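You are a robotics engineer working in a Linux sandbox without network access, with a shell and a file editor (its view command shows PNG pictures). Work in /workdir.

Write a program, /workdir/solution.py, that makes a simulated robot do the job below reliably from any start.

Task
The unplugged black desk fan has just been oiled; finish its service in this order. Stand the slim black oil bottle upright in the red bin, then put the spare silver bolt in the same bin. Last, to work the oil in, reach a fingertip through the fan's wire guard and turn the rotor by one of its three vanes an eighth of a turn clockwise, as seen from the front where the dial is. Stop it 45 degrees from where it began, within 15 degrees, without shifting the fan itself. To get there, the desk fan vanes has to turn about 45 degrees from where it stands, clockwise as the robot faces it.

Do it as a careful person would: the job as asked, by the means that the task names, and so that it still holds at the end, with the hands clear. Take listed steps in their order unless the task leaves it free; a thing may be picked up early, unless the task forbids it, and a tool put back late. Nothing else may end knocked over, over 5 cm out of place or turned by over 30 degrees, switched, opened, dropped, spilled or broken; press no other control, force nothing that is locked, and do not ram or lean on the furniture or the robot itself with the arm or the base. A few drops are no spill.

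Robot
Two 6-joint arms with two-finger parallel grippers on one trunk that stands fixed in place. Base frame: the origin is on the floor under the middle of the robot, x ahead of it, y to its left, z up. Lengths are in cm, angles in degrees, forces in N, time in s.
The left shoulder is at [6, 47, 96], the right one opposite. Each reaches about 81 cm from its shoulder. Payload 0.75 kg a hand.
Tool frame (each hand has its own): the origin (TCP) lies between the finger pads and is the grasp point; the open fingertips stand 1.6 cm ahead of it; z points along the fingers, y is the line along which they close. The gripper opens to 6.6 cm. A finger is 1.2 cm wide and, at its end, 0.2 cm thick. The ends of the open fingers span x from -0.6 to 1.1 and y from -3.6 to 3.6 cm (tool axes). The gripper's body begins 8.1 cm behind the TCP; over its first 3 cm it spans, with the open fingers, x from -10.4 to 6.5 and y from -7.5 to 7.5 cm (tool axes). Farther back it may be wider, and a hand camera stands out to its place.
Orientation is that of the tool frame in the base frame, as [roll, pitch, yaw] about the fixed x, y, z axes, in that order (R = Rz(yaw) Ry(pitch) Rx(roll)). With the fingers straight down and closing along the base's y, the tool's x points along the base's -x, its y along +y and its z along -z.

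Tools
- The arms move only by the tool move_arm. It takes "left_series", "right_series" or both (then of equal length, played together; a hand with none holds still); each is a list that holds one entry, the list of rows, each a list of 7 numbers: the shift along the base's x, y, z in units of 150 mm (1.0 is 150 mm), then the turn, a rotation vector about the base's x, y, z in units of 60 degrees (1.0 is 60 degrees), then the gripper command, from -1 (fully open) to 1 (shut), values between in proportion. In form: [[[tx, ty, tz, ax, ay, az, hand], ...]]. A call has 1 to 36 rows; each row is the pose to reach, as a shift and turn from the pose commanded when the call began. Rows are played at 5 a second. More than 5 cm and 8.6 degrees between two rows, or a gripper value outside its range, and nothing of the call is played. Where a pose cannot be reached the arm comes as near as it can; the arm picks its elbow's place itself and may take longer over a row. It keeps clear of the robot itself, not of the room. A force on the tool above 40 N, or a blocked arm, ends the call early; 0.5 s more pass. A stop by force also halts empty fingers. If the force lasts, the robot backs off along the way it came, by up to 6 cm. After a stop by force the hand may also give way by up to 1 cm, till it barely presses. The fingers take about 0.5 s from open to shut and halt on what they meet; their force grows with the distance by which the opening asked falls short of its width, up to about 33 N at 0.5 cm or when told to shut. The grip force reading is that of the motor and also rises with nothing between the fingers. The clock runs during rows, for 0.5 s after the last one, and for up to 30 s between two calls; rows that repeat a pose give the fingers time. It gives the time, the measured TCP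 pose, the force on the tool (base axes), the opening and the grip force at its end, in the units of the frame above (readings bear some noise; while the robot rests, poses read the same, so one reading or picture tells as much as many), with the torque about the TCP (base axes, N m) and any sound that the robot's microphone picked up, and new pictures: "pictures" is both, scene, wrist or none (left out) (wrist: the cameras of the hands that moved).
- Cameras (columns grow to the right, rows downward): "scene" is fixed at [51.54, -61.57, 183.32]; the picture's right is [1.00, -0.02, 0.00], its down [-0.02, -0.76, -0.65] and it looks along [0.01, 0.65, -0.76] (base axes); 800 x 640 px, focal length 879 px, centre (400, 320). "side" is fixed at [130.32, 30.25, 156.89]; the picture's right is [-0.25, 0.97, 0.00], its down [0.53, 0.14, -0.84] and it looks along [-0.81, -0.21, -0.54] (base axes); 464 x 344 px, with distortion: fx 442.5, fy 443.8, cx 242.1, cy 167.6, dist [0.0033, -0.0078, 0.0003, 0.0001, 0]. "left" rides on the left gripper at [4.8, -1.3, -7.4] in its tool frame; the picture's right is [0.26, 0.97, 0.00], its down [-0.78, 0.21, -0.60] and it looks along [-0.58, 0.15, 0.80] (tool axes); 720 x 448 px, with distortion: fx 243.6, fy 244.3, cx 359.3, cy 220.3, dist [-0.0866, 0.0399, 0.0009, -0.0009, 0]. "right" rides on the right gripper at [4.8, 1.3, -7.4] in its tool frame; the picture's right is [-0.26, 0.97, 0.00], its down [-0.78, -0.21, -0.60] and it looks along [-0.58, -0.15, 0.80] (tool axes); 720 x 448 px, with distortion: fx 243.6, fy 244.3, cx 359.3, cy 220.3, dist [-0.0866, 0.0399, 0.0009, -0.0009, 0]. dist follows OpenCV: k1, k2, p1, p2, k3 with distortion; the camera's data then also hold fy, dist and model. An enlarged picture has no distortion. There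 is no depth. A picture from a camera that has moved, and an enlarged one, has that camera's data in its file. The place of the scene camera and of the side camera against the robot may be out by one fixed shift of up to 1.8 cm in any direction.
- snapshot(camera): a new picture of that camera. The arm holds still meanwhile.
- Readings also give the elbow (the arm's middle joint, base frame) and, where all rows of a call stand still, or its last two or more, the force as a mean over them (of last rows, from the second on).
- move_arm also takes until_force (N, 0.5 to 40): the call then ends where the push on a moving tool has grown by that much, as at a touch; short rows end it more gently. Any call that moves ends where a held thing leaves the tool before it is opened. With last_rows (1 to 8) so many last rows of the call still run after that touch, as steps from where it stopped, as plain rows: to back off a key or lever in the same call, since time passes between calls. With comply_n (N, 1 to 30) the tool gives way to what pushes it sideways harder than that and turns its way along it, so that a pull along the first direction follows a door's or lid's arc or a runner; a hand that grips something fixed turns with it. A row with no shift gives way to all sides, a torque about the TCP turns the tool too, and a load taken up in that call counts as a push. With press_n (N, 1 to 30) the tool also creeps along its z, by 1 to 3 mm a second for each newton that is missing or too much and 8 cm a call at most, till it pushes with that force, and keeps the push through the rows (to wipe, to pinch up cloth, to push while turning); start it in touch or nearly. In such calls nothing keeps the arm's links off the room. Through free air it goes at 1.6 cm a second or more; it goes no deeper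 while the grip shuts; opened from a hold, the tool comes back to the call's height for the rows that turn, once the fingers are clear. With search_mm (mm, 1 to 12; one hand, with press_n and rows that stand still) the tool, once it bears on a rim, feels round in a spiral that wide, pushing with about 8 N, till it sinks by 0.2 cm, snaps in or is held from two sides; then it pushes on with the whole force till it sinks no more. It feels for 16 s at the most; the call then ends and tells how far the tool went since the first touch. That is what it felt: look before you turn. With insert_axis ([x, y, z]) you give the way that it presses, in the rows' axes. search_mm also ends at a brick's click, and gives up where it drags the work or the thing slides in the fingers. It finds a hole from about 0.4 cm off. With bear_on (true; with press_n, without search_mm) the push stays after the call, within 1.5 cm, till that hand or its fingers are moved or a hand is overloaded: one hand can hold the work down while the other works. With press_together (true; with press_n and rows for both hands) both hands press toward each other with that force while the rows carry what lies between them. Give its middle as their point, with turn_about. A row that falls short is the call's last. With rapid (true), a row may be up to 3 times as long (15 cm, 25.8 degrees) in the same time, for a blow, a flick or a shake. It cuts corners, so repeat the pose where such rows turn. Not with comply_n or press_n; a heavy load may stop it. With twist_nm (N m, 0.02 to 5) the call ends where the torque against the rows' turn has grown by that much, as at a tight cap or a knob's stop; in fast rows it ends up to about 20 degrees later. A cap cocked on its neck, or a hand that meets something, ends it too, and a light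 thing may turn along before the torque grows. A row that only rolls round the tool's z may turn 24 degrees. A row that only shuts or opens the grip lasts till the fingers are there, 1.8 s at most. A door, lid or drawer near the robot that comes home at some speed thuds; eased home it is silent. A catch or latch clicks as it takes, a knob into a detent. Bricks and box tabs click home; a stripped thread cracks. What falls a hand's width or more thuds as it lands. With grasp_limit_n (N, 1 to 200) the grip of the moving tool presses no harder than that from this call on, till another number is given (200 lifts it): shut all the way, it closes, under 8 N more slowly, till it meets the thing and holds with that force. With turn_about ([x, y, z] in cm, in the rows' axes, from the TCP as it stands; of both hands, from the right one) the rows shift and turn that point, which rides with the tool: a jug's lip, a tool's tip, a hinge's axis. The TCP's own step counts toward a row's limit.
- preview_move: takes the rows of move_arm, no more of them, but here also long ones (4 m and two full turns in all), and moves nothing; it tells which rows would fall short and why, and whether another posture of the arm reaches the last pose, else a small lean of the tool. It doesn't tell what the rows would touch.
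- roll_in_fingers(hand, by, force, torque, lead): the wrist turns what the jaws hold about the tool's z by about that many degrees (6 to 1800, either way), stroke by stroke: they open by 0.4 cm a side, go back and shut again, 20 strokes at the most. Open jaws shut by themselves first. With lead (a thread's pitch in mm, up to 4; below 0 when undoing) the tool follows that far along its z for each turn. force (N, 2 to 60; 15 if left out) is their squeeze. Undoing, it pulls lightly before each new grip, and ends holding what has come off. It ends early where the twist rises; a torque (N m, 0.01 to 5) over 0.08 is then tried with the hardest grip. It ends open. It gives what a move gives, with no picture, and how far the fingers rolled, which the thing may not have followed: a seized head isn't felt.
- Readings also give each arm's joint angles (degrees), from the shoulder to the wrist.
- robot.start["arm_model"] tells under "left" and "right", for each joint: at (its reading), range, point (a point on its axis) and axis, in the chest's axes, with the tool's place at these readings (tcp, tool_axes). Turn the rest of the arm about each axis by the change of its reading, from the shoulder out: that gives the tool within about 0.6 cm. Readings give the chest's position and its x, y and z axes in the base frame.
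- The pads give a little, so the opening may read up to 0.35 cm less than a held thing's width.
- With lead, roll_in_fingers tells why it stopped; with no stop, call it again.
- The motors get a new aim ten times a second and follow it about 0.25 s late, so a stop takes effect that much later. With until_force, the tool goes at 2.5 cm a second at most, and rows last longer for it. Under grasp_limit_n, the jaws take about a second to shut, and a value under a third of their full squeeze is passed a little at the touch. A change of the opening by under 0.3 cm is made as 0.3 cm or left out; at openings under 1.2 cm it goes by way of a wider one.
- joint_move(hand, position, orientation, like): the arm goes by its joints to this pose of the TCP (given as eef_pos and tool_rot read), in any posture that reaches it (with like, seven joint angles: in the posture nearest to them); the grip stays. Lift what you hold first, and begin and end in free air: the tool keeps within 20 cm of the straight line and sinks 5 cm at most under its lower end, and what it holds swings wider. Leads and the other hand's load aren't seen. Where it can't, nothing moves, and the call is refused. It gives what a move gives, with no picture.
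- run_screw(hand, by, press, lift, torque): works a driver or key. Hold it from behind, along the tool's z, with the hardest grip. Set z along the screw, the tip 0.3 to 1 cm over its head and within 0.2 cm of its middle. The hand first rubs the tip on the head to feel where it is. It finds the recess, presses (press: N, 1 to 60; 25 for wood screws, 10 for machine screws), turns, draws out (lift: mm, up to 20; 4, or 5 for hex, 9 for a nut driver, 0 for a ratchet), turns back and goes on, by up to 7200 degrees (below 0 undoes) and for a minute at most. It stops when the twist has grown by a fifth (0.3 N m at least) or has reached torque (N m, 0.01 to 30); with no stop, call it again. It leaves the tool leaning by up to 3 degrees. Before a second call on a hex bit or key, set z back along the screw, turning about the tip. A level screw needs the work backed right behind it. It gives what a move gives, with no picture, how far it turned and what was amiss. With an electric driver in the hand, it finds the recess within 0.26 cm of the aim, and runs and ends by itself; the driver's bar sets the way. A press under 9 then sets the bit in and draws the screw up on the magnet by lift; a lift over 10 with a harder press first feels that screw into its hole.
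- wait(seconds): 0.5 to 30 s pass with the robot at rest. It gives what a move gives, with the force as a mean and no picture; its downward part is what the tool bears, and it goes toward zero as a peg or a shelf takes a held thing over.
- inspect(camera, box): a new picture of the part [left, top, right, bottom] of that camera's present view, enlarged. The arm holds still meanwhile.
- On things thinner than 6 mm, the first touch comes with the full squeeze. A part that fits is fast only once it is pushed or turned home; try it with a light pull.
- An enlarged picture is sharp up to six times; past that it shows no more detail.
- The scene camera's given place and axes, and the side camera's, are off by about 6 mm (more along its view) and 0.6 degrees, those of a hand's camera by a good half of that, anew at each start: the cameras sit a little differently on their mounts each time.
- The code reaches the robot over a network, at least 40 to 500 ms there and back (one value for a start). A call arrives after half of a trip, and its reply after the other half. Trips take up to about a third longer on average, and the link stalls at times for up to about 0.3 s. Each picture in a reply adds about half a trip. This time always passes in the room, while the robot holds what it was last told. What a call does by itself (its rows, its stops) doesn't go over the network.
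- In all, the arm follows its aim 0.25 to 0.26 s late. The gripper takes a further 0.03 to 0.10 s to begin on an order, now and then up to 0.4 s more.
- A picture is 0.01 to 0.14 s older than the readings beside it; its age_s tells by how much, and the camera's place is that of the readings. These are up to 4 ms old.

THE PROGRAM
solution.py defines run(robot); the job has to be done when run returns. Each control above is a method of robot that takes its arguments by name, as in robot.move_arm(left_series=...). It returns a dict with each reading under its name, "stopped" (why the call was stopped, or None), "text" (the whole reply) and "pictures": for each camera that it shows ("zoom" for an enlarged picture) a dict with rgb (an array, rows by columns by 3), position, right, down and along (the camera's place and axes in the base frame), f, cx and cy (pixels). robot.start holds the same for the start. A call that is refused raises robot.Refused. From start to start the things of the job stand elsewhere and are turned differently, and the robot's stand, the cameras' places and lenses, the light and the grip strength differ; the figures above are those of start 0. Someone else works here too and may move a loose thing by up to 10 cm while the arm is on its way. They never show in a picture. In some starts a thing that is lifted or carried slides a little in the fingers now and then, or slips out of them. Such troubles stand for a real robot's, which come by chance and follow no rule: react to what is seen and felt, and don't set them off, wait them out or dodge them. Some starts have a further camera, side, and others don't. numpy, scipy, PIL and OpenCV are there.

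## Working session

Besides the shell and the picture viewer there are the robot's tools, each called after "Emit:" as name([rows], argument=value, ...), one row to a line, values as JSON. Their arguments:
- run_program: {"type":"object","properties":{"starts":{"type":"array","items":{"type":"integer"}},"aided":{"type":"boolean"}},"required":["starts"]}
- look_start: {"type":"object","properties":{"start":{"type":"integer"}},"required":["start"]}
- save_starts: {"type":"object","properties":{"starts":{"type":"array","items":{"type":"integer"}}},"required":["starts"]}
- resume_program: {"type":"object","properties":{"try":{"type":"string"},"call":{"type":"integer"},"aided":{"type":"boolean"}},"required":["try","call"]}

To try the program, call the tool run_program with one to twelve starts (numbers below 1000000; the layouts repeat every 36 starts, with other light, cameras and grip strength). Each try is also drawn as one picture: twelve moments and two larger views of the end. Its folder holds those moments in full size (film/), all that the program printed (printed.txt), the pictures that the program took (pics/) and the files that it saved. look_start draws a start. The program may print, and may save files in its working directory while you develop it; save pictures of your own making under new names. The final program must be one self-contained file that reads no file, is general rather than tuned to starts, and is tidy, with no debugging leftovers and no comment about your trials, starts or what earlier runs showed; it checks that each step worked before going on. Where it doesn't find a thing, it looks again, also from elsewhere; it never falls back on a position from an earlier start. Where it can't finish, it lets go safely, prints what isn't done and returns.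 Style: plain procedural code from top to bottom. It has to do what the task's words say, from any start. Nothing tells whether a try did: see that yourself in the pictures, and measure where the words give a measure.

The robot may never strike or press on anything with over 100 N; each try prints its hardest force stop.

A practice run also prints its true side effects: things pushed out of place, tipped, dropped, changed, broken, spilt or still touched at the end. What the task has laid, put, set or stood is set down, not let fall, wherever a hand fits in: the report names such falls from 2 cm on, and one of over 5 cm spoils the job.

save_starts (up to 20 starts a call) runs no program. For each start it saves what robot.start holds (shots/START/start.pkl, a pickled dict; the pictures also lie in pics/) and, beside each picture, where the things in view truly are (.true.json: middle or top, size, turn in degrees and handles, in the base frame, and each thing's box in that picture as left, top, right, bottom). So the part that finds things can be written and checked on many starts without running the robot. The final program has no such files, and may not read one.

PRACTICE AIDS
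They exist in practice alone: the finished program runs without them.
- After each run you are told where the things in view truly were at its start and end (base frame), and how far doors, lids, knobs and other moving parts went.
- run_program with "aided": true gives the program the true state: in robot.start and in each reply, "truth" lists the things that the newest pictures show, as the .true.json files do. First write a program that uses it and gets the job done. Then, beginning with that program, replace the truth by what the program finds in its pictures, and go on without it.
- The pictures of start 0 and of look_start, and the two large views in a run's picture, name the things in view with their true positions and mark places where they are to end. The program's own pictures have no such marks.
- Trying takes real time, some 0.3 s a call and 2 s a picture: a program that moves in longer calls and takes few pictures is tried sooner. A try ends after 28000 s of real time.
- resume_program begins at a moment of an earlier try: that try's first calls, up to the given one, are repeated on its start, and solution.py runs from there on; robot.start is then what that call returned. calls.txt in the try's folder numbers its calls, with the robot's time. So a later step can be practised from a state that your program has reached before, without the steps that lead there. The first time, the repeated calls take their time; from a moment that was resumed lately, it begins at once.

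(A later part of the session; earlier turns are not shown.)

```bash
cd /workdir && cat src/f_plan.py src/g_look.py
```

```text
# ---------------------------------------------------------------- planning
# 'world' holds the pose of each thing that has been found. A 'hold' is a thing's middle and axis in the tool frame,
# and a 'load' is the name of a held thing with its hold.

RODS = {"bottle": dict(radius=1.75, half=5.2, grip=(0.3, 0, 0.2), along=(1.2, 0.6), opening=(5.2, 6.6), slope=50,
                       widths=(2.7, 3.9), rise=0, looks=(11, 6.5, 3), easy=1.0),
        "bolt": dict(radius=0.85, half=2.2, grip=(0.32, 0, 0.85), along=(-0.3, 0.9), opening=(2.4, 3.4), slope=24,
                     widths=(0.5, 2.1), rise=3, looks=(10, 5), easy=1.6)}
ABOVE, HOVER = 8.5, 2.5
LEFT_REACH = -33  # The heading along which the left hand comes into the bin; the bottle has to leave that way free.
STANDING = 6.5
BLOCKED = 5
FOOT_TO_RIM = np.array([-3.6, 0, 26.5])

# Balls (x, y, z, radius) that fill a finger, counted from its pad, and the rest of the hand.
FINGER_BALLS = np.array([(0.3, 0.2, 1.1, 0.5), (-0.35, 0.65, -0.5, 0.55), (0.7, 0.65, -0.5, 0.55), (-0.8, 1.2, -2.5, 0.9),
                         (0.8, 1.2, -2.5, 0.9), (-1.3, 1.8, -5, 1.3), (0.3, 1.8, -5, 1.3), (2, 1.8, -5, 1.3),
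                         (0, 2, -7.5, 2.2), (0, 1.9, -10, 2.5)])
FINGERTIPS = np.array([(0.81, 0, 1.6), (-0.16, 0, 1.6)] * 2)
HAND_BALLS = np.array([(0, 0, -11, 4), (0, 0, -15, 3.6), (0, 0, -20, 3.6), (-5, 0, -12, 2), (-8.6, 0, -11.3, 3),
                       (5, 0, -8.3, 1.9)])


def box_distance(a, b):
    return np.hypot(np.maximum(a, 0), np.maximum(b, 0)) + np.minimum(np.maximum(a, b), 0)


def distance(name, pose, points):
    """How far points are from a thing; the foot stands for the whole fan."""
    x, y, z = np.moveaxis((points - pose[0]) @ pose[1], -1, 0)
    if name == "bin":
        wall = box_distance(np.abs(x) - BIN[0] + 0.15, np.abs(y) - BIN[1] + 0.15)
        return box_distance(np.abs(wall) - 0.15, z - BIN[2])
    if name == "foot":
        guard = box_distance(np.abs(x - FOOT_TO_RIM[0]) - 1.5, np.hypot(y, z - FOOT_TO_RIM[2]) - 10.5) - 3
        columns = [box_distance(np.hypot(x - at, y) - r, z - h) for at, r, h in ((0, 10.3, 1.5), (-6.3, 3.5, 5.7), (6, 7, 34))]
        return np.min([guard] + columns, 0)
    if name == "other hand":
        return np.sqrt((x + 2) ** 2 + y * y + (z + 9) ** 2) - 11
    return np.sqrt(x * x + y * y + np.maximum(np.abs(z) - RODS[name]["half"], 0) ** 2) - RODS[name]["radius"]


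def tight(room):
    """Falls from 1 toward 0 as room grows, and is BLOCKED or more where next to none is left."""
    return np.where(room > 0.2, np.exp(-np.abs(room)), BLOCKED + 1 - room)


def strain(arm, world, q, opening, load=None, landing=False, care=1):
    """How near the arm, and its load, come to limits and things; more 'care' asks for more room."""
    elbow, wrist, p, R = linkage(arm, q)
    finger = FINGER_BALLS + [0, opening / 2, 0, 0]
    balls = np.r_[finger, finger * [1, -1, 1, 1], HAND_BALLS]
    centres = [placed(balls[:, :3], p, R), wrist[..., None, :] + np.c_[[0.2, 0.4, 0.65]] * (elbow - wrist)[..., None, :]]
    radii, may_land = np.r_[balls[:, 3], 3.6, 3.6, 3], np.r_[balls[:, 2] > -1, 0, 0, 0]
    if load:
        rod, (middle, axis) = RODS[load["name"]], load["hold"]
        centres.append(placed(middle[..., None, :] + np.c_[np.linspace(-1, 1, 5)] * rod["half"] * axis[..., None, :], p, R))
        radii, may_land = np.r_[radii, [rod["radius"]] * 5], np.r_[may_land, [1] * 5]
    centres = np.concatenate(centres, -2)
    total = tight(joint_margin(arm, q) / 9)
    total += tight((centres[..., 2] - radii - world["table"] + 4 * landing * may_land).min(-1) / 0.8 / care)
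    for name, scale in (("foot", 1.3), ("bin", 0.8), ("bottle", 0.9), ("bolt", 0.7), ("other hand", 0.7)):
        if name in world:
            total += tight((distance(name, world[name], centres) - radii).min(-1) / scale / care)
    return total


def without(world, name):
    return {key: value for key, value in world.items() if key != name}


def apply(R, v):
    return (R @ v[..., None])[..., 0]


def aimed(arm, point, out, side, spin):
    """A tool rotation: leaning from straight down, away from the shoulder and sideways, then spun about the fingers."""
    to_point = point - arm["shoulder"]
    lean = turn(np.stack([side, -out, 0 * out], -1))
    return about(Z, angle(to_point[..., 1], to_point[..., 0])) @ lean @ about(Y, 180) @ about(Z, spin)


def taking(arm, name, middle, axis, along, *aim):
    """The tool pose that closes the fingers squarely on a thing, 'along' from its middle, and the hold that gives."""
    R = aimed(arm, middle, *aim)
    closing = unit(np.cross(R[..., 2], axis) + 1e-9)
    closing = closing * np.where((closing * R[..., 1]).sum(-1, keepdims=True) < 0, -1, 1)
    R = np.stack([np.cross(closing, R[..., 2]), closing, R[..., 2]], -1)
    held_axis = apply(np.swapaxes(R, -1, -2), axis)
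    hold = RODS[name]["grip"] - along[..., None] * held_axis, held_axis
    return (middle - apply(R, hold[0]), R), hold


def leaving(arm, world, name, hold, in_bin, u, v, gap, *aim):
    """The tool pose that leaves a thing at (u, v) in the bin or on the table; its middle and axis, and its fall to rest."""
    p, frame = (world["bin"][0] + 0.3 * Z, world["bin"][1]) if in_bin else (world["table"] * Z, np.eye(3))
    point, up = p + np.stack([u, v, 0 * u], -1) @ frame.T, frame[:, 2]
    R = aimed(arm, point, *aim)
    axis = apply(R, hold[1])
    if name == "bottle":
        R = turn(unit(np.cross(axis, up) + 1e-9) * np.degrees(np.arccos((axis @ up).clip(-1, 1)))[..., None]) @ R
        axis, rest, fall = 0 * axis + up, STANDING, 0 * gap
    else:
        rest, fall = RODS[name]["radius"], gap + 2.3 * np.abs(axis @ up)
    middle = point + (rest + fall)[..., None] * up
    return (middle - apply(R, hold[0]), R), middle, axis, fall


def backed(name, pose, far):
    """A tool pose on the way to or from a thing: along the fingers for the bottle, steeply for the bolt."""
    return pose[0] + np.multiply.outer(far, unit(RODS[name]["rise"] * Z - pose[1][..., 2])), pose[1]


def station_cost(arm, world, name, pose, hold, takes):
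    """How tight it is to take a thing or leave it at a tool pose, and to come and go with it and without."""
    R, rod = pose[1], RODS[name]
    empty = inverse(arm, *backed(name, pose, [0, 2.5, 5, 8, 12]))
    laden = inverse(arm, *raised(pose, [0, HOVER, 5.5, ABOVE]))
    cost = np.r_[strain(arm, world, empty, rod["opening"][takes], landing=True),
                 strain(arm, world, laden, rod["widths"][1], dict(name=name, hold=hold), landing=True)].max(0)
    if takes:
        slope = np.degrees(np.arccos(-R[..., 2, 2].clip(-1, 1)))
        cost += 2.5 * R[..., 2, 1] ** 2 + 0.1 * (slope / rod["slope"]) ** 3 + tight((0.95 - np.abs(hold[1][:, 2])) / 0.03)
        cost += tight((hold[1][:, 2] < 0.3) * 9.0) * (name == "bottle")
    return cost


def plan_carry(arm, world, name, partner=None, hold=None, guess=None):
    """Choose a hold, unless one is given, and a spot: in the bin, or on the table where the partner arm can take over."""
    others, rod = without(world, name), RODS[name]
    grip = [rod["along"], (30, 50), (0, 50), (0, 180)]
    spot = [(0, 4.2), (0, 6.4), (1.4, 1.4)] if partner is None else [(TABLE_FRONT + 8, 5), (0, 18), (0, 0)]
    middle, span = np.array(grip + spot + grip[1:] + grip).T

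    def cost(x):
        total, held = 0, hold
        if hold is None:
            pose, held = taking(arm, name, world[name][0], world[name][1][:, 2], *x.T[:4])
            total += station_cost(arm, others, name, pose, held, True) + 0.02 * (x[:, 0] - rod["along"][0]) ** 2
        pose, place, axis, fall = leaving(arm, world, name, held, partner is None, *x.T[4:10])
        total += station_cost(arm, others, name, pose, held, False) + 0.25 * fall ** 2 + 0.1 * x[:, 6]
        if partner is not None:
            if name == "bolt":
                place, axis = place - fall[:, None] * Z, unit(axis * [1, 1, 0] + 1e-9)
            total += station_cost(partner, others, name, *taking(partner, name, place, axis, *x.T[10:]), True)
            total += 0.5 * tight((place[:, 0] - TABLE_FRONT - 2.5) / 1.5) + 0.15 * fall ** 2
        elif name == "bottle":
            entry = inverse(arm, *raised(leaving(arm, world, name, held, True, *0 * x.T[4:7], *x.T[7:10])[0], [HOVER, ABOVE]))
            total += 0.5 * strain(arm, others, entry, rod["widths"][1], dict(name=name, hold=held)).max(0)
            beyond = (place - world["bin"][0]) @ heading(LEFT_REACH)
            total += 0.4 - 0.1 * norm(x[:, 4:6]) - 0.03 * beyond + 0.12 * np.exp(-beyond / 1.6)
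        return total

    if guess is not None:
        low, high = np.maximum(guess - span / 4, middle - span), np.minimum(guess + span / 4, middle + span)
        middle, span = (low + high) / 2, (high - low) / 2
    x, least = search(cost, middle, span, 4000 if guess is None else 500, 70 if guess is None else 30)
    return dict(arm=arm, partner=partner, x=x, cost=least)


def roomy(arm, world, q, load):
    """The cost of a place in free air. A load is to stay low and over the table."""
    cost = strain(arm, world, q, max(arm["width"], arm["opening"]), load, care=2.5)
    if load:
        p, R = linkage(arm, q)[2:]
        middle = p + R @ load["hold"][0]
        cost += 0.2 * np.maximum(TABLE_FRONT + 4 - middle[..., 0], 0) + 0.05 * (middle[..., 2] - world["table"])
    return cost


def plan_way(arm, world, goal, load):
    """Joint angles along a bowed way to the goal."""
    share = np.linspace(0, 1, 25)[1:, None, None]

    def path(bow):
        return arm["q"] + share * (goal - arm["q"]) + 4 * share * (1 - share) * bow

    def cost(bow):
        return roomy(arm, world, path(bow), load).mean(0) + 1e-4 * (bow ** 2).sum(1)

    return path(search(cost, np.zeros(6), np.minimum(np.abs(goal - arm["q"]).max(), [25, 30, 30, 40, 40, 40]), 200, 15)[0])[:, 0]


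def plan_viewpoint(arm, view, world, points, near, load=None):
    """Joint angles, near a tool pose, from which the hand camera has the points in view."""
    camera = carried(view, -arm["pose"][1].T @ arm["pose"][0], arm["pose"][1].T)
    clear = cv2.blur(np.isfinite(colour_maps(view)["red"]).astype(np.float32), (41, 41), borderType=cv2.BORDER_CONSTANT)

    def cost(q):
        p, R = linkage(arm, q)[2:]
        seen = np.nan_to_num(sample(clear, project(camera, (points - p[:, None]) @ R))).mean(1)
        apart = (norm(p - near[0]) / 14) ** 2 + (norm(turn_vector(R @ near[1].T)) / 45) ** 2
        return roomy(arm, world, q, load) + apart - 3 * seen

    return search(cost, inverse(arm, *near), [20, 35, 50, 60, 60, 60], 1500)[0]


# ---------------------------------------------------------------- looking and travelling

SEEN = 0.1
BLOCK = np.mgrid[-1:2, -1:2, -1:2].reshape(3, -1).T

# Places from which a hand camera surveys the table: position, heading, tilt and spin. The first is the arm's rest.
LOOKOUTS = {"left": [(38, 19, 115, -35, 26, 0), (52, 17, 111, -35, 42, 160), (45, 3, 112, -48, 20, 0)],
            "right": [(38, -19, 113, 15, 34, 0), (47, -20, 109, 30, 45, -160), (42, -34, 112, 25, 15, 0)]}


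def travel(robot, arm, world, goal, load=None, look=False):
    return any(play(robot, arm, plan_way(arm, world, goal, load), look=look) for _ in range(3))


def stand_off(robot, arm, world, place):
    """Take the open hand to a lookout."""
    goal = inverse(arm, np.array(place[:3], float), about(Z, place[3]) @ about(Y, 180 - place[4]) @ about(Z, place[5]))
    if np.abs(goal - arm["q"]).max() > 4:
        travel(robot, arm, world, goal)
    if arm["opening"] < OPEN:
        play(robot, arm, [arm["q"]], opening=OPEN, hold=2)


def take_view(robot, camera, arm=None):
    picture = robot.snapshot(camera=camera)["pictures"][camera]
    if arm is None:
        return picture
    arm["picture"] = picture
    return hand_view(arm)


def doubt(view, reach, yaw):
    """The span to search in a view; a hand camera's height and tilt are less sure than a fixed one's."""
    return (reach, 2, yaw, 5) if "free" in view else (reach, 0.3, yaw, 0.3)


def on_table(name, pose):
    (p, R), height = levelled(name, pose)
    return np.r_[p[:2], TABLE + height], np.eye(3) if name == "foot" else R


def find(views, world, name, last=None):
    """Look for a thing all over the table; the pose that the views together support best, or None."""
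    guesses = {"bin": [(0, np.eye(3), 180, 6000)], "foot": [(0, np.eye(3), 1, 3000)], "bolt": [(0.85, LYING, 180, 20000)],
               "bottle": [(STANDING, np.eye(3), 1, 6000), (1.75, LYING, 180, 8000)]}[name]
    candidates = []
    for view in views:
        candidates += [fit_thing(view, name, (np.array([62, -5, TABLE + height]), R), doubt(view, (16, 38), yaw), count)
                       for height, R, yaw, count in guesses]
        if last is not None:
            candidates.append(refit(view, {**world, name: on_table(name, last)}, name, doubt(view, 5, 20)))
        if name == "bolt" and "bin" in world:
            inside = {**world, name: (world["bin"][0] + 1.1 * Z, LYING)}
            candidates.append(refit(view, inside, name, (7, 0.5, 180, 1), 4000))
    best, most, tried = None, (2.5 if len(views) > 1 else 1.5) * SEEN, []
    for pose, score in sorted(candidates, key=lambda candidate: -candidate[1]):
        if score < SEEN / 3 or any(norm(pose[0] - p) < 3 for p in tried):
            continue
        tried.append(pose[0])
        for flip in (0, 180) if name in RODS and pose[1][2, 2] < 0.7 else (0,):
            guess = {**world, name: (pose[0], about(Z, flip) @ pose[1])}
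            fits = [refit(view, guess, name, doubt(view, 4, 12)) for view in views]
            support = sum(max(score, 0) for _, score in fits)
            if support > most:
                best, most = next(fit for fit, score in fits if score > support / 6), support
    return best and on_table(name, best)


def survey(robot, arms, world):
    """Find the things anew with all cameras. While one is missing, look from other places as well."""
    views = []
    for k in range(3):
        for hand, arm in arms.items():
            stand_off(robot, arm, world, LOOKOUTS[hand][k])
        views += [take_view(robot, camera, arms.get(camera)) for camera in ("scene", "side", "left", "right")
                  if camera in robot.start["pictures"] and (k == 0 or camera in arms)]
        found = {"table": TABLE}
        for name in ("bin", "foot", "bottle", "bolt"):
            pose = find(views, found, name, world.get(name))
            if pose is not None:
                found[name] = pose
            if pose is not None and name == "bin":
                fits = [refit(view, found, name, doubt(view, 4, 12)) for view in views]
                views = [carried(view, (pose[0] - fit[0]) * (score > 0.35), np.eye(3)) for view, (fit, score) in zip(views, fits)]
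        world.update(found)
        if len(found) == 5:
            break
    for hand, arm in arms.items():
        stand_off(robot, arm, world, LOOKOUTS[hand][0])
    for name in set(world) - set(found):
        del world[name]


def update(view, world, name, reach):
    """Find a thing again in a hand's picture and bring the others into line with it. False if it is not there."""
    pose, score = refit(view, world, name, (reach, min(reach, 3), 6 * reach, 7), int(600 * reach))
    if score < SEEN:
        return False
    shift = pose[0] - world[name][0]
    shift *= norm(shift[:2]) < 6
    world[name], world["table"] = pose, pose[0][2] - levelled(name, pose)[1]
    for other in ("foot", "bin", "bottle"):
        if other != name and other in world:
            world[other] = world[other][0] + shift, world[other][1]
            pose, score = refit(view, world, other, (min(reach, 3), 1, 10, 6))
            if score > 2 * SEEN and other != "foot":
                world[other] = pose
    return True
```

```bash
cd /workdir && cat src/h_carry.py src/i_rotor.py src/z_run.py
```

```text
# ---------------------------------------------------------------- bottle and bolt

def holding(arm, name):
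    low, high = RODS[name]["widths"]
    return low < arm["width"] < high


def touch_down(robot, arm, pose, high, low):
    """Creep down from one height over a pose to another. Returns the height at which the hand is held up, or None."""
    heights, stops = [arm["pose"][0][2] - pose[0][2]], 0
    for aim in np.linspace(high, low, int((high - low) / 0.4) + 2)[1:]:
        stops += not play(robot, arm, [inverse(arm, *raised(pose, aim))], learn=0)
        heights.append(arm["pose"][0][2] - pose[0][2])
        if stops > 1 or (heights[-1] > aim + 1 and heights[-3:][0] - heights[-1] < 0.25):
            play(robot, arm, [arm["q"]], learn=0, ease=True)
            return heights[-1]
    return None


def let_go(robot, arm, name):
    """Open a little and draw back."""
    play(robot, arm, [arm["q"]], opening=max(arm["opening"], RODS[name]["opening"][0]), hold=3, learn=0)
    pose = arm["pose"]
    move(robot, arm, backed(name, pose, 4), step=0.7, learn=0)
    move(robot, arm, backed(name, pose, 12), step=1.5)


def held_pose(arm, hold):
    p, R = arm["pose"]
    side = unit(np.cross(Y, hold[1]))
    return p + R @ hold[0], R @ np.column_stack([side, np.cross(hold[1], side), hold[1]])


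def hold_of(arm, pose):
    """The hold on a thing at a pose, once the fingers have centred it."""
    p, R = arm["pose"]
    return R.T @ (pose[0] - p) * [1, 0, 1], unit(R.T @ pose[1][:, 2] * [1, 0, 1])


def held_view(arm, load):
    """The laden hand's picture. A bottle is measured in it, for it may have slid in the fingers, and then left out."""
    view = hand_view(arm)
    if load["name"] == "bolt":
        return view
    pose, score = fit_thing(view, "bottle", held_pose(arm, load["hold"]), (1.2, 1.5, 8, 12), 1000)
    if score > 1.5 * SEEN:
        load["hold"] = hold_of(arm, pose)
    return masked(view, placed(BOTTLE_HULL, *held_pose(arm, load["hold"])), False)


def beside(arms, arm, world):
    """The world as one arm has to mind it."""
    return {**world, "other hand": next(other["pose"] for other in arms.values() if other is not arm)}


def choose_plan(arms, world, name, failed):
    """The best way to the bin: straight there if that is easy, else by way of a spot where the other arm takes over."""
    def burden(plan):
        return plan["cost"] + failed.count(plan["arm"]["hand"])

    plans = [plan_carry(arm, beside(arms, arm, world), name) for arm in arms.values()]
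    for arm, partner in (("right", "left"), ("left", "left"), ("left", "right")):
        if min(map(burden, plans)) > (RODS[name]["easy"] if arm == "right" else BLOCKED):
            plans.append(plan_carry(arms[arm], world, name, arms[partner]))
    return min((plan for plan in plans if plan["cost"] < BLOCKED), key=burden, default=None)


def straddle_bolt(robot, arm, world, grip_pose):
    """Set the fingertips on the table on both sides of the bolt. The touch tells how far it was from the camera."""
    eye = hand_view(arm)["position"]
    for _ in range(3):
        move(robot, arm, raised(grip_pose(), HOVER), step=0.7)
        if touch_down(robot, arm, grip_pose(), HOVER, -3.5) is None:
            return False
        world["table"] = placed(FINGERTIPS + np.c_[[1, 1, -1, -1]] * Y * arm["width"] / 2, *arm["pose"])[:, 2].min()
        ray = world["bolt"][0] - eye
        world["bolt"] = eye + ray * (world["table"] + RODS["bolt"]["radius"] - eye[2]) / ray[2], world["bolt"][1]
        if norm((grip_pose()[0] - arm["pose"][0])[:2]) < 0.7:
            return True
        move(robot, arm, raised(arm["pose"], HOVER), step=0.7, learn=0)
    return False


def pick_up(robot, plan, world, name):
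    """Close in on a thing look by look, grip it and lift it. Returns the load, or None."""
    arm, (far, *nearer) = plan["arm"], RODS[name]["looks"]

    def grip_pose():
        return taking(arm, name, world[name][0], world[name][1][:, 2], *plan["x"][:4])[0]

    points = world[name][0] + BLOCK * [5, 5, 2 + 4 * abs(world[name][1][2, 2])]
    goal = plan_viewpoint(arm, hand_view(arm), world, points, backed(name, grip_pose(), 15))
    if not (travel(robot, arm, world, goal, look=True) and update(hand_view(arm), world, name, 11)):
        return None
    plan.update(plan_carry(arm, world, name, plan["partner"], guess=plan["x"]))
    if plan["cost"] > BLOCKED:
        plan.update(plan_carry(arm, world, name, plan["partner"]))
    if plan["cost"] > BLOCKED or not travel(robot, arm, world, inverse(arm, *backed(name, grip_pose(), far)), look=True):
        return None
    if not update(hand_view(arm), world, name, 3):
        return None
    ready = all(move(robot, arm, backed(name, grip_pose(), far), step=1.2, opening=RODS[name]["opening"][1], look=True)
                and update(hand_view(arm), world, name, 1.5) for far in nearer)
    if ready and (straddle_bolt(robot, arm, world, grip_pose) if name == "bolt" else move(robot, arm, grip_pose(), step=0.7)):
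        load = dict(name=name, hold=hold_of(arm, world[name]))
        play(robot, arm, [arm["q"]], opening=0, hold=3, learn=0)
        if holding(arm, name):
            move(robot, arm, raised(arm["pose"], 3), step=0.7, learn=0, look=True)
        if holding(arm, name):
            return load
    let_go(robot, arm, name)
    return None


def sight_bin(robot, arm, world, load, near):
    """Find the bin with the laden hand's camera; where it has been moved out of view, the scene camera shows the way."""
    for _ in range(3):
        points = placed(BLOCK * BIN * [1, 1, 0.5] + 3 * Z, *world["bin"])
        goal = plan_viewpoint(arm, held_view(arm, load), world, points, near(), load)
        if not (travel(robot, arm, world, goal, load, look=True) and holding(arm, load["name"])):
            return False
        if update(held_view(arm, load), world, "bin", 11):
            return True
        world["bin"] = find([take_view(robot, "scene")], {}, "bin") or world["bin"]
    return False


def enter_bin(robot, arm, world, load, spot_pose):
    """Go down till the load hovers over its spot, looking on the way. The bottle goes in at the middle of the bin."""
    share, hover = (0, HOVER) if load["name"] == "bottle" else (1, 4)
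    if not (travel(robot, arm, world, inverse(arm, *raised(spot_pose(share), ABOVE)), load, look=True)
            and holding(arm, load["name"]) and update(held_view(arm, load), world, "bin", 3)):
        return False
    move(robot, arm, raised(spot_pose(share), ABOVE), step=0.8)
    if touch_down(robot, arm, spot_pose(share), ABOVE, hover) is not None:
        return False
    take_view(robot, arm["hand"], arm)
    update(held_view(arm, load), world, "bin", 1.5)
    return move(robot, arm, raised(spot_pose(), hover), step=0.6, learn=0)


def put_down(robot, plan, world, load):
    """Carry the load to its spot and set it down. If the bin will not take it, it goes on the table."""
    arm, name = plan["arm"], load["name"]
    del world[name]

    def spot_pose(share=1):
        return leaving(arm, world, name, load["hold"], plan["partner"] is None, *share * plan["x"][4:6], *plan["x"][6:10])[0]

    for partner in [plan["partner"]] * 2 + [arm]:
        if partner is None and not sight_bin(robot, arm, world, load, lambda: raised(spot_pose(), ABOVE)):
            continue
        fresh = plan_carry(arm, world, name, partner, load["hold"])
        if not holding(arm, name) or fresh["cost"] > BLOCKED and partner is not arm:
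            continue
        plan.update(fresh)
        if partner is None:
            ready = enter_bin(robot, arm, world, load, spot_pose)
        else:
            ready = travel(robot, arm, world, inverse(arm, *raised(spot_pose(), 4)), load, look=True)
        if ready and holding(arm, name):
            height = touch_down(robot, arm, spot_pose(), arm["pose"][0][2] - spot_pose()[0][2], -4.5 - plan["x"][6])
            if height is None or height < 3 or partner is not None:
                break
        if partner is not arm:
            move(robot, arm, raised(arm["pose"], max(spot_pose()[0][2] + ABOVE - arm["pose"][0][2], 0)), step=0.8, learn=0, look=True)
    else:
        if holding(arm, name):
            touch_down(robot, arm, arm["pose"], 0, -15)
    if holding(arm, name):
        world[name] = held_pose(arm, load["hold"])
        let_go(robot, arm, name)


def is_put_away(world, name):
    return "bin" in world and in_bin(world, name) and (name == "bolt" or world[name][1][2, 2] > 0.9)


def fill_bin(robot, arms, world):
    """Bring first the bottle, then the bolt into the bin, and see after each carry how the things stand."""
    failed = []
    for _ in range(10):
        survey(robot, arms, world)
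        name = "bolt" if is_put_away(world, "bottle") else "bottle"
        if is_put_away(world, name):
            return
        for needed, words in (("bin", "red bin"), ("foot", "fan"), (name, name)):
            if needed not in world:
                raise Trouble("no camera shows the " + words)
        plan = choose_plan(arms, world, name, failed)
        if plan is None:
            raise Trouble("neither arm has room to bring the %s to the bin" % name)
        seen = beside(arms, plan["arm"], world)
        load = pick_up(robot, plan, seen, name)
        if load is None:
            failed.append(plan["arm"]["hand"])
        else:
            failed.clear()
            put_down(robot, plan, seen, load)
        world.update(without(seen, "other hand"))
    raise Trouble("the %s does not stay in the bin" % name)


# ---------------------------------------------------------------- the rotor
# One finger of the open hand goes in flat through the guard's shoulder, between its front and its rim.

TIP = np.array([0.32, 3.37, 1.6])
FINGER = np.array([0, -sind(14.7), cosd(14.7)])
SHOULDER = (-2.78, 11.87)
DEEP = 2.5
LEAD, TRAIL = 12, 1  # Degrees before a vane's middle at which the finger goes in, and past it at which it pushes.


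def upright(fan):
    """The fan's pose without the roll about its shaft, which the like wires leave open."""
    return fan[0], fan[1] @ about(X, -angle(fan[1][2, 1], fan[1][2, 2]))


def reaching(fan, a, depth):
    """The tool pose that has the fingertip 'depth' inside the guard at angle a. Low down, the wrist trails clear of the table."""
    p, frame = upright(fan)
    x, z = -outward(a + 90), unit(X - outward(a))
    R = np.column_stack([x, np.cross(z, x), z]) @ about(np.cross(FINGER, X), np.clip(-0.3 * a, 0, 15))
    return p + frame @ (SHOULDER[0] * X + SHOULDER[1] * outward(a) + R @ (depth * FINGER - TIP)), frame @ R


def face_fan(robot, arm, world):
    """Look at the fan from the front. Returns its pose and the angle of a vane."""
    guess = world["foot"][0] + FOOT_TO_RIM
    for offset, facing in (((-31, -4, 1.5), 15), ((-34, -9, -3), 25), ((-28, 3, 5), 0)):
        stand_off(robot, arm, world, (*(guess + offset), facing, 34, 0))
        view = take_view(robot, arm["hand"], arm)
        fan, _ = fit_guard(view, (guess, np.eye(3)), guess, (3, 2.5), (12, 8, 5, 3), 600)
        fan, score = fit_guard(view, upright(fan), fan[0], (3, 0.7), (4, 2.5, 1.5, 1), 300)
        vane, contrast = vane_angle(view, upright(fan))
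        if score > 0.22 and contrast > 0.2:
            return fan, vane
    raise Trouble("the fan's guard and vanes cannot be made out")


def track_guard(arm, fan, depth):
    """The fan's pose in the hand's new picture, searched the wider the farther the finger still is from it."""
    view, tip = hand_view(arm), arm["pose"][0] + arm["pose"][1] @ TIP
    if depth < -10:
        fan, _ = fit_guard(view, fan, fan[0], (3.5, 2), (14, 9, 5, 3), 800)
    if depth < -2:
        return fit_guard(view, fan, tip, (2.5, 0.8), (6, 3, 2, 1.3), 300)
    return fit_guard(view, fan, tip, (0.8, 0.25), (3, 2, 1.3), 30)


def stroke(robot, arm, world, fan, first, last):
    """Put the fingertip through the guard at one angle, sweep it clockwise to another, and draw it out backwards."""
    way = [(first, depth) for depth in (-7, -3, -1.3, 0, 1)] + [(first - 2, 1.8)]
    way += [(a, DEEP) for a in np.linspace(first - 4, last, int((first - last) / 4.5) + 1)]
    a, depth = first, -14
    ran = travel(robot, arm, world, inverse(arm, *reaching(fan, a, depth)), look=True)
    for step in way:
        found, score = track_guard(arm, fan, depth) if ran else (fan, 0)
        if score < 0.2:
            break
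        fan, (a, depth) = found, step
        goal = reaching(fan, a, depth)
        ran = move(robot, arm, goal, step=1 if depth < 1.5 else 0.5, look=True, learn=0.7 * (depth < 0.5))
        ran = ran and (depth < -2 or (goal[0] - arm["pose"][0]) @ goal[1] @ FINGER < 0.7)
    for out, back in ((1.8, 3), (1, 4), (-1, 4), (-4, 6), (-12, 10)):
        if out < depth:
            found, score = track_guard(arm, fan, depth) if depth > 0 else (fan, 0)
            fan, a, depth = found if score > 0.2 else fan, min(a + back, first), out
            move(robot, arm, reaching(fan, a, depth), step=0.5 if depth > -2 else 1.5, look=depth > 0, learn=0)


def turn_rotor(robot, arm, world):
    """Turn the rotor 45 degrees clockwise, in further strokes if the view from the front shows that it fell short."""
    before, start = face_fan(robot, arm, world)
    fan, turned = before, 0
    for _ in range(4):
        strokes = [(vane - turned + LEAD, vane - 45 - TRAIL) for vane in start + np.array([-120, 0, 120])]
        costs = [max(strain(arm, without(world, "foot"), inverse(arm, *reaching(fan, a, depth)), OPEN)
                     for a, depth in ((first, -14), (first, DEEP), (last, DEEP))) for first, last in strokes]
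        if min(costs) > BLOCKED:
            raise Trouble("no vane is within reach")
        stroke(robot, arm, world, fan, *strokes[np.argmin(costs)])
        fan, now = face_fan(robot, arm, world)
        turned = wrap(start - now - 30, 120) + 30
        if turned > 37:
            break
    if abs(turned - 45) > 13:
        raise Trouble("the rotor has turned by %.0f degrees" % turned)
    if norm(fan[0] - before[0]) > 1.5:
        raise Trouble("the fan has shifted")
    return turned


def run(robot):
    arms = {hand: make_arm(robot.start, hand) for hand in ("left", "right")}
    for hand, arm in arms.items():
        calibrate(arm, robot.start["pictures"][hand])
    world = {"table": TABLE}
    try:
        fill_bin(robot, arms, world)
        turned = turn_rotor(robot, arms["right"], beside(arms, arms["right"], world))
        print("Done: bottle and bolt are in the bin, and the rotor has turned by %.0f degrees." % turned)
    except (Trouble, robot.Refused) as trouble:
        steps = ["the %s into the bin" % name for name in RODS if not is_put_away(world, name)] + ["the rotor's turn"]
        print("Not done: %s; %s." % (", ".join(steps), trouble))
```

```bash
cd /workdir && for f in mk.sh dev/trace.py dev/env.py dev/ed.py dev/k1.py dev/k2.py dev/k3.py dev/x17.py dev/lay.py dev/q1.py dev/q3.py dev/look2.py; do echo "### $f"; cat $f; done
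```

```text
### mk.sh
#!/bin/bash
# builds solution.py; with an argument, appends that dev file
cd /workdir; cat src/[a-z]_*.py $@ > solution.py; python3 -m py_compile solution.py && wc -l solution.py
### dev/trace.py


# ================= dev tracing (not part of the solution)
import pickle, time, functools, traceback
np.set_printoptions(precision=1, suppress=True, linewidth=220)
LOG = []; STATE = dict(truth=None, calls=0, t=0)
def _tr(name):
    key = {'foot': 'vanes'}.get(name, name)
    c = [t for t in STATE['truth'] or [] if key in t['name'] and 'centre' in t and ('rework' in t['name'] or name != 'bin')]
    return c[0] if c else None
def _err(name, pose):
    t = _tr(name)
    if t is None: return '%s' % pose[0]
    c = np.array(t['centre']) + {'bin': [0, 0, -3], 'foot': [3.6, 0, -26.5]}.get(name, 0)
    return '%s d%s' % (pose[0], pose[0] - c)
OUT = []; T0 = time.time()
def say(*a): OUT.append(' '.join(map(str, ('[%d %.0fs]' % (STATE['calls'], STATE['t']),) + a)))
class Spy:
    def __init__(s, r): s.r = r; s.start = r.start; s.Refused = r.Refused
    def __getattr__(s, k):
        def f(*a, **kw):
            rep = getattr(s.r, k)(*a, **kw); STATE['calls'] += 1; STATE['t'] = rep.get('time_s', STATE['t'])
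            STATE['pics'] = STATE.get('pics', 0) + len(rep.get('pictures') or {})
            if rep.get('truth'): STATE['truth'] = rep['truth']
            if rep.get('stopped') or 'out of reach' in rep['text']: say('STOP', rep.get('stopped'), rep['text'][:200].replace('\n', ' '))
            return rep
        return f
def _keep(tag, view, **kw):
    v = {k: x for k, x in view.items() if k != 'colours'}
    v['rgb'] = cv2.imencode('.png', v['rgb'])[1]
    LOG.append(dict(tag=tag, call=STATE['calls'], view=v, truth=STATE['truth'], **kw))
def _wrap(name, after):
    if name not in globals(): return
    f = globals()[name]
    def g(*a, **k):
        pre = dict(a[1]) if name == 'update' else None
        r = f(*a, **k); after(r, pre, *a, **k); return r
    globals()[name] = g
_scores = []
_wrap('refit', lambda r, pre, v, w, n, *a, **k: _scores.append('%s %.2f' % (n[:3], r[1])))
def _find(r, pre, views, w, n, last=None):
    if n == 'bin':
        for v in views: _keep('survey', v)
    if r: _scores.clear(); [refit(v, {**w, n: r}, n, doubt(v, 4, 12), 300) for v in views]
    say(' find', n, r and _err(n, r), '' if not r or n == 'foot' else 'yaw %.0f' % angle(*r[1][1::-1, 0 if r[1][2, 2] > .7 else 2]), 'LYING' * bool(r and n == 'bottle' and r[1][2, 2] < .7), *[s[4:] for s in _scores[-len(views):]]); _scores.clear()
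_wrap('find', _find)
def _update(r, pre, view, world, name, reach):
    _keep('update', view, name=name, before=pre, after=dict(world), reach=reach)
    say(' update', name, r, _err(name, world[name]), 'moved', world[name][0] - pre[name][0], *_scores); _scores.clear()
_wrap('update', _update)
_wrap('plan_carry', lambda r, pre, arm, w, n, *a, **k: say(' plan', n, arm['hand'], 'relay' if r['partner'] else 'direct', '%.2f' % r['cost'], r['x'][:10].round(1)) if r['cost'] < 5 or 'guess' in k else 0)
_wrap('touch_down', lambda r, pre, robot, arm, pose, *a: say(' touch', r and round(r, 2), arm['pose'][0], arm['reply'][arm['hand'] + '_wrist_force']))
def _hold(r, pre, arm, load):
    name = load['name']
    if name == 'bottle': _keep('hold', hand_view(arm), name=name, after=held_pose(arm, load['hold']), pose=arm['pose'])
    say(' hold', load['hold'][0], 'ax %.0f' % angle(load['hold'][1][2], load['hold'][1][0]), 'w', arm['width'], _err(name, held_pose(arm, load['hold'])), 'tilt', (_tr(name) or {}).get('tilt'))
_wrap('held_view', _hold)
_wrap('pick_up', lambda r, pre, robot, plan, w, n: say('PICK', n, r and (r['hold'][0], 'ax %.0f' % angle(r['hold'][1][2], r['hold'][1][0])), 'w', plan['arm']['width']))
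_wrap('put_down', lambda r, pre, robot, plan, w, l: say('PUT', l['name'], w.get(l['name'], [None])[0]))
def _track(r, pre, arm, fan, depth):
    t = _tr('foot') or {}; p, R = arm['pose']; Q = (p + R @ TIP - r[0][0]) @ upright(r[0])[1]
    _keep('guard', hand_view(arm), fan0=fan, fan=r[0], depth=depth, pose=arm['pose'])
    say(' guard d%.1f sc %.2f tip x %.2f r %.2f a %.1f jump %.2f' % (depth, r[1], Q[0], norm(Q[1:]), angle(Q[2], -Q[1]), norm((p + R @ TIP - fan[0]) @ upright(fan)[1] - Q)), 'true', t.get('pivot'), t.get('axis'), t.get('now'))
_wrap('track_guard', _track)
def _face(r, pre, robot, arm, w):
    _keep('face', hand_view(arm), fan=r[0]); say('FACE', r[0][0], turn_vector(r[0][1]), 'vane', r[1], 'true', (_tr('foot') or {}).get('now'))
_wrap('face_fan', _face)
_run = run
def run(robot):
    try: _run(Spy(robot))
    except Exception: print(traceback.format_exc())
    finally: pickle.dump(LOG, open('log.pkl', 'wb')); open('trace.txt', 'w').write('\n'.join(OUT) + '\n'); print('wall %.0f cpu %.0f pics %d' % (time.time() - T0, time.process_time(), STATE.get('pics', 0)))
### dev/env.py
"""dev environment: loads src/*.py into one namespace"""
import glob,pickle,json,sys,time
sys.path.insert(0,'/workdir/dev')
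for _f in sorted(glob.glob('/workdir/src/[a-z]_*.py')): exec(compile(open(_f).read(),_f,'exec'))
import lay
np.set_printoptions(precision=2,suppress=True,linewidth=200)
def bgr(pic,k=1): return cv2.resize(np.ascontiguousarray(pic['rgb'][:,:,::-1]),None,fx=k,fy=k,interpolation=cv2.INTER_CUBIC)
def dots(m,pic,P,col=(0,0,255),k=1,r=1):
    for u in project(pic,P).reshape(-1,2):
        if np.abs(u).max()<3000: cv2.circle(m,tuple(int(v*16) for v in u*k-.5),int(r*16),col,-1,cv2.LINE_AA,4)
    return m
def crop(m,pic,p,half,k=1,size=None):
    u=(project(pic,p)*k).astype(int); h=int(half*k*pic['f']/norm(np.array(p)-pic['position']))
    c=cv2.getRectSubPix(m,(2*h,2*h),(float(u[0]),float(u[1])))
    return cv2.resize(c,(size,size),interpolation=cv2.INTER_CUBIC) if size else c
def sheet(name,ims,cols):
    ims=list(ims)
    while len(ims)%cols: ims.append(np.zeros_like(ims[0]))
    cv2.imwrite('/workdir/v/'+name+'.png',np.vstack([np.hstack(ims[i:i+cols]) for i in range(0,len(ims),cols)]))
def label(m,s): cv2.putText(m,str(s),(4,14),0,0.45,(0,255,255),1,cv2.LINE_AA); return m
def load(run):
    L=pickle.load(open(glob.glob('/workdir/runs/%s/log.pkl'%(run.replace(':','_start') if ':' in run else run+'*'))[0],'rb'))
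    for e in L:
        if 'view' in e: e['view']['rgb']=cv2.imdecode(e['view']['rgb'],1)
    return L
def tr(truth,name):
    c=[t for t in truth or [] if {'foot':'vanes','bin':'rework bin'}.get(name,name) in t['name'] and 'centre' in t]
    return c[0] if c else None
### dev/ed.py
def sub(f,a,b,n=1):
    f='/workdir/'+f; s=open(f).read(); assert s.count(a)==n,(f,a,s.count(a)); open(f,'w').write(s.replace(a,b))
def between(f,a,b,new):
    f='/workdir/'+f; s=open(f).read(); i=s.index(a); j=s.index(b,i+1) if b else len(s); open(f,'w').write(s[:i]+new+s[j:])
### dev/k1.py
from env import *
for st in sys.argv[1:]:
    L=load('022:'+st); t0=time.time()
    for e in L:
        v=e['view']; fan=e['fan']; best=[]
        for k,(pivot,sp) in enumerate(((fan[0],(3,2.5)),(v['position'],(4,1.2)))):
            f,s=fit_guard(v,fan,pivot,sp,(14,9,5,3),700)
            f,s=fit_guard(v,f,f[0],(3,.7),(4,2.5,1.5,1),300); best.append((s,f))
        e['score'],e['fit']=max(best,key=lambda b:b[0]); e['both']=[round(float(b[0]),2) for b in best]
    print(st,'%.0fs'%(time.time()-t0),' '.join('%d/%d'%(100*e['both'][0],100*e['both'][1]) for e in L))
    pickle.dump([{k:(v if k!='view' else {a:b for a,b in v.items() if a not in('rgb','free')}) for k,v in e.items()} for e in L],open('v/k_%s.pkl'%st,'wb'))
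### dev/k2.py
from env import *
from scipy.optimize import least_squares
np.set_printoptions(precision=2,suppress=True,linewidth=220)
def torques(arm,q):
    """gravity lever (cm) of hand, forearm, upper arm about each joint"""
    el,wr,p,R=linkage(arm,q); waist=about(Z,q[...,0]); fore=waist@about(Y,q[...,1]+q[...,2]); r4=fore@about(Z,q[...,3])
    axes=[Z+0*p,waist[...,1],waist[...,1],fore[...,2],r4[...,1],R[...,2]]; at=[arm['shoulder']+0*p,arm['shoulder']+0*p,el,wr,wr,wr]
    M=[(wr+11*R[...,2],1.,6),((el+wr)/2,1.,3),((arm['shoulder']+el)/2,1.,2)]
    return np.stack([sum(m*(np.cross(c-at[j],-Z)*axes[j]).sum(-1) for c,m,n in M if j<n) for j in range(6)],-1)
def data(st,hand,thr=.3):
    E=[e for e in pickle.load(open('v/k_%s.pkl'%st,'rb')) if e['hand']==hand and e['score']>thr]
    arm=make_arm(lay.start(int(st)%36),hand); q=np.array([e['q'] for e in E])
    P=np.array([e['pose'][1].T@(e['fit'][0]-e['pose'][0]) for e in E]); F=np.array([e['pose'][1].T@e['fit'][1] for e in E])
    return dict(arm=arm,q=q,P=P,F=F,fan=E[0]['fan'][0],way=np.array([e['way'] for e in E]),tau=torques(arm,q),eye=E[0]['mount']['position'],E=E)
def resid(D,x,use):
    d,c,b,bg,m,f=x[:6],x[6:12]*use[0],x[12:18]*use[1],x[18:24]*use[2],x[24:30],x[30:34]
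    _,_,p,R=linkage(D['arm'],D['q']+d+c*D['tau']/30+b*D['way']+bg*np.tanh(D['tau']/1.5))
    P=((D['P']-D['eye'])*(1+f[3]/100))@turn(m[:3]).T+D['eye']+m[3:]; F=R@turn(m[:3])@D['F']
    rv=turn_vector(F); rv[:,0]=wrap(-np.degrees(np.arctan2(F[:,1,2],F[:,2,2])),7.5); rv[:,1]=-np.degrees(F[:,2,0]); rv[:,2]=np.degrees(F[:,1,0])
    return np.c_[p+apply(R,P)-D['fan']-f[:3],rv]
SIG=np.r_[[3]*6,[3]*6,[1]*6,[1]*6,[.3]*3,[.15]*3,.3,.1,.1,1.5]
def fit(D,use):
    x=np.zeros(34)
    for w in(0,1):
        x=least_squares(lambda x:np.r_[(resid(D,x,use)/[.2,.2,.2,.5/(w+1e-9),.5,.5]).ravel(),x/SIG],x,loss='soft_l1').x
    return x,resid(D,x,use)
if __name__=='__main__':
  for st in('0','3','10'):
    for hand in('left','right'):
        D=data(st,hand)
        for use in((0,0,0),(1,0,0),(1,1,0),(1,0,1)):
            x,r=fit(D,use); print(st,hand[0],len(r),use,'rms',np.sqrt((r**2).mean(0)),'off',x[:6].round(1),*[x[6+6*k:12+6*k].round(1) for k in range(3) if use[k]],x[30:].round(1) if use==(1,0,1) else '')
### dev/k3.py
from env import *
s=lay.start(0); arms={h:make_arm(s,h) for h in('left','right')}
for h,a in arms.items(): calibrate(a,s['pictures'][h])
FAN=np.array([69.3,-20,111.5]); rnd=np.random.default_rng(0)
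def pose_of(c,fan=FAN): return fan+c[...,:3],about(Z,c[...,3])@about(Y,180-c[...,4])@about(Z,c[...,5])
pts=np.r_[12*outward(np.arange(0,360,30.)),6*outward(np.arange(0,360,60.))]-3*X
def jac(arm,q,h):
    el,wr,p,R=linkage(arm,q); waist=about(Z,q[...,0]); fore=waist@about(Y,q[...,1]+q[...,2]); r4=fore@about(Z,q[...,3])
    ax=np.stack([Z+0*p,waist[...,1],waist[...,1],fore[...,2],r4[...,1],R[...,2]],-2); at=np.stack([arm['shoulder']+0*p,arm['shoulder']+0*p,el,wr,wr,wr],-2)
    return ax,at,p,R
C={};J={};W=[]
for k,(h,arm) in enumerate(arms.items()):
    view=hand_view(arm); cam=carried(view,-arm['pose'][1].T@arm['pose'][0],arm['pose'][1].T); free=cv2.erode(view['free'],np.ones((25,25),np.uint8)).astype(np.float32)
    c=rnd.uniform([-38,-25 if k else 0,-5,-90,20,-180],[-23,10 if k else 35,14,90,130,180],(600000,6)).round(); ok=np.ones(len(c),bool)
    for dy in(-6,6,0):
        p,R=pose_of(c,FAN+dy*Y); q=inverse(arm,p,R); ok=joint_margin(arm,q)>10; c=c[ok]; q=q[ok]; p,R=p[ok],R[ok]
    eye=p+R@cam['position']; d=FAN-eye; L=(FAN+pts-p[:,None])@R
    seen=(np.nan_to_num(np.concatenate([sample(free,project(cam,L[i:i+20000])) for i in range(0,len(L),20000)]))*((L-cam['position'])@cam['along']>5)).mean(1)
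    wr=linkage(arm,q)[1]
    ok=(seen>.75)&(unit(d)[:,0]>.7)&(norm(d)<46)&(wr[:,2]>104)&(eye[:,2]>104)&((p+R@[-9,0,-11])[:,2]>103); c,q,d=c[ok],q[ok],d[ok]; print(h,len(c))
    ax,at,p,R=jac(arm,q,h); Jp=np.swapaxes(np.cross(ax,FAN-at),1,2)*np.pi/180; Jr=np.swapaxes(ax,1,2)
    j=np.zeros((len(c),6,16)); j[:,:3,6*k:6*k+6]=Jp; j[:,3:,6*k:6*k+6]=Jr; j[:,:3,12:15]=-np.eye(3); j[:,5,15]=-1
    u=unit(d); Wp=(np.eye(3)-u[:,:,None]*u[:,None])/.17+u[:,:,None]*u[:,None]/.35
    j[:,:3]=Wp@j[:,:3]; j[:,3:]/=np.array([.8,1.1,1.1])[:,None]; C[h]=(c,q); J[h]=np.swapaxes(j,1,2)@j
    for (x,y) in ([(56,10),(62,12),(64,20),(53,0)] if k==0 else [(53,-3),(55,-15),(54,-26)]):
        for out,spin in((25,0),(50,0),(35,150)):
            P=np.array([x,y,89.]); ax,at,p,R=jac(arm,inverse(arm,P,aimed(arm,P,np.array(out*1.),np.array(0.),np.array(spin*1.))),h)
            w=np.zeros((6,16)); w[:3,6*k:6*k+6]=np.cross(ax,p-at).T*np.pi/180; w[3:,6*k:6*k+6]=ax.T*.15; W.append(w)
W=np.array(W); Q=(np.swapaxes(W,1,2)@W).mean(0); P0=np.diag(1/np.array([2,1,1,5,2.5,3]*2+[3,3,3,2.])**2)
for n in(3,4):
    S={h:list(rnd.integers(len(J[h]),size=n)) for h in arms}
    for it in range(6):
        for h in arms:
            for i in range(n):
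                I=P0+sum(J[g][m] for g in arms for ii,m in enumerate(S[g]) if (g,ii)!=(h,i))
                cost=np.einsum('nij,ji->n',np.linalg.inv(I+J[h]),Q); S[h][i]=np.argmin(cost)
    cov=np.linalg.inv(P0+sum(J[g][m] for g in arms for m in S[g])); print(n,'rms %.2f'%cost.min()**.5,np.sqrt(np.diag(cov)))
    for h in arms:
        for m in S[h]: print(' ',h,C[h][0][m],C[h][1][m].round())
### dev/x17.py

import pickle
def run(robot):
    arms = {hand: make_arm(robot.start, hand) for hand in ("left", "right")}
    T=[t for t in robot.start['truth'] if 'centre' in t]; g=lambda n:np.array([t for t in T if n in t['name']][0]['centre'],float)
    fan=(g('vanes'),np.eye(3)); b=[t for t in T if 'rework bin' in t['name']][0]
    world={'table':85,'foot':(np.r_[72.9,fan[0][1],85],np.eye(3)),'bottle':(g('bottle'),np.eye(3)),'bin':(np.r_[b['centre'][:2],85],about(Z,b['yaw']))}
    log=[]; rnd=np.random.default_rng(1); pts=fan[0]+np.r_[11*outward(np.arange(0,360,30.)),5*outward(np.arange(0,360,60.))]-3*X
    for hand,arm in arms.items():
        calibrate(arm,robot.start['pictures'][hand]); home=arm['q']; view=hand_view(arm)
        cam=carried(view,-arm['pose'][1].T@arm['pose'][0],arm['pose'][1].T); s=1 if hand=='left' else -1
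        q=rnd.uniform([-75 if s>0 else -20,-20,40,-170,15,-170],[20 if s>0 else 75,70,150,170,120,170],(150000,6)); _,w,p,R=linkage(arm,q)
        eye=p+R@cam['position']; d=fan[0]-eye
        ok=(norm(d)>20)&(norm(d)<52)&(unit(d)[:,0]>.55)&(p[:,2]<125)&(p[:,2]>92)&(p[:,0]>33)&(joint_margin(arm,q)>8)&(s*p[:,1]>-22)
        q,p,R=q[ok],p[ok],R[ok]; L=(pts-p[:,None])@R
        seen=(np.nan_to_num(sample(view['free'].astype(np.float32),project(cam,L)))*((L-cam['position'])@cam['along']>5)).mean(1)
        q=q[seen>.62]; q=q[roomy(arm,world,q,None)<.9]; print(hand,len(q))
        W=np.array([2,2,2,.8,1.3,.5]); S=[q[0]]
        for k in range(19): S.append(q[np.argmax(np.min([norm((q-c)*W) for c in S],0))])
        while S:
            goal=S.pop(int(np.argmin([norm((c-arm['q'])*W) for c in S])))
            way=plan_way(arm,world,goal,None)
            if strain(arm,world,way,OPEN,care=3).max()>BLOCKED: continue
            ok=play(robot,arm,way,look=True); v=hand_view(arm); v['rgb']=cv2.imencode('.png',v['rgb'])[1]
            log.append(dict(hand=hand,view=v,q=arm['q'],pose=arm['pose'],way=arm['way'],mount=arm['mount'],ok=ok,aim=arm['aim'],truth=arm['reply'].get('truth'),joints=arm['reply'][hand+'_joint angles'],fan=fan))
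        travel(robot,arm,world,home)
    pickle.dump(log,open('log.pkl','wb')); print(len(log))
### dev/lay.py
import json,pickle,numpy as np
def layout(i):
    T=json.load(open(f'/workdir/shots/{i}/pics/000_scene.true.json'))['things']
    g=lambda n:[t for t in T if n in t['name'] and 'centre' in t]
    return {k:(g(n) or [None])[0] for k,n in(('bottle','bottle'),('bolt','bolt'),('bin','bin'),('fan','vanes'))}
def start(i): return pickle.load(open(f'/workdir/shots/{i}/start.pkl','rb'))
if __name__=='__main__':
    for i in range(20):
        L=layout(i); s=start(i)
        print(i,*[f"{k} {L[k]['centre'][:2]} {L[k].get('yaw','')}" if L[k] else f'{k} none' for k in L],s['chest position'],list(s['pictures']))
### dev/q1.py
from env import *
import p1
def world_of(i):
    w={n:p1.tpose(i,n) for n in('bottle','bolt','bin','foot')}; w['foot']=(w['foot'][0]+.9*X,np.eye(3)); w['table']=85.; return w
def tell(pl,w,name):
    a=pl['arm']; x=pl['x']; t,hold=taking(a,name,w[name][0],w[name][1][:,2],*x[:4]); l,mid,ax,fall=leaving(a,w,name,hold,pl['partner'] is None,*x[4:10])
    sl=lambda R:np.degrees(np.arccos(-R[2,2])); pl['spot']=(mid-fall*Z,ax); q1,q2=inverse(a,*t),inverse(a,*l)
    return '%s%s %.2f'%(a['hand'][0].upper(),'>' if pl['partner'] else '',pl['cost']),'al %.1f sl %d/%d rl %d/%d spin %d/%d bend %d/%d %s gap %.1f fall %.1f'%(x[0],sl(t[1]),sl(l[1]),57*t[1][2,1],57*l[1][2,1],q1[5],q2[5],q1[2]-a['crank'],q2[2]-a['crank'],x[4:6].round(1),x[6],fall)
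if __name__=='__main__':
  s=lay.start(0); L,Rr=make_arm(s,'left'),make_arm(s,'right')
  for i in map(int,sys.argv[1:]):
    w=world_of(i)
    for name in('bottle','bolt'):
        for leg in range(2):
            t=time.time(); P=[plan_carry(L,w,name),plan_carry(Rr,w,name)]; best=min(P,key=lambda p:p['cost'])
            if best['cost']>{'bottle':1.0,'bolt':1.6}[name] and leg==0:
                P.append(plan_carry(Rr,w,name,L)); best=min(P,key=lambda p:p['cost'])
            print(i,name,*tell(best,w,name),*[tell(p,w,name)[0] for p in P if p is not best and p['cost']<5])
            ax=unit(best['spot'][1]*([1,1,0] if name=='bolt' else 1)); w[name]=(best['spot'][0],np.c_[ax,ax,ax] if 0 else Rotation.align_vectors([ax],[Z])[0].as_matrix())
            if not best['partner']: break
### dev/q3.py
from q1 import *
s=lay.start(0); A=make_arm(s,'right')
for y in(-15,-20,-25):
    fan=(np.array([69.3,y,111.5]),np.eye(3)); w={'table':85}
    for a,d in((12,-14),(12,2.5),(-20,2.5),(-46,2.5),(-56,2.5),(-39,1),(-19,-12),(-28,-14)):
        p=reaching(fan,a,d); q=inverse(A,*p); e,wr,_,_=linkage(A,q)
        print(y,a,d,'q',q.round(0),'margin %.0f strain %.2f'%(joint_margin(A,q),strain(A,w,q,OPEN)),'wrist',wr.round(0)) if y!=-20 else 0
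### dev/look2.py
"""look2.py run:start:call,call ... -> v/m.png ; all logged entries of the calls drawn in one picture each"""
from look import *
ims=[]
for spec in sys.argv[1:]:
    run,st,calls=spec.split(':'); L=load(run+':'+st)
    for c in map(int,calls.split(',')):
        E=[e for e in L if e['call']==c and e['tag']!='survey']; k=.66; v=E[0]['view']; m=bgr(v,k)
        for e in E:
            if e['tag']=='hold': dots(m,v,outline(v,e['name'],e['after']),(0,255,0),k,1.2)
            elif 'after' in e: dots(m,v,outline(v,e['name'],e['after'][e['name']]),(0,255,255),k,1.3)
        ims.append(label(m,'%s %d'%(st,c)))
sheet('m',ims,3)
```

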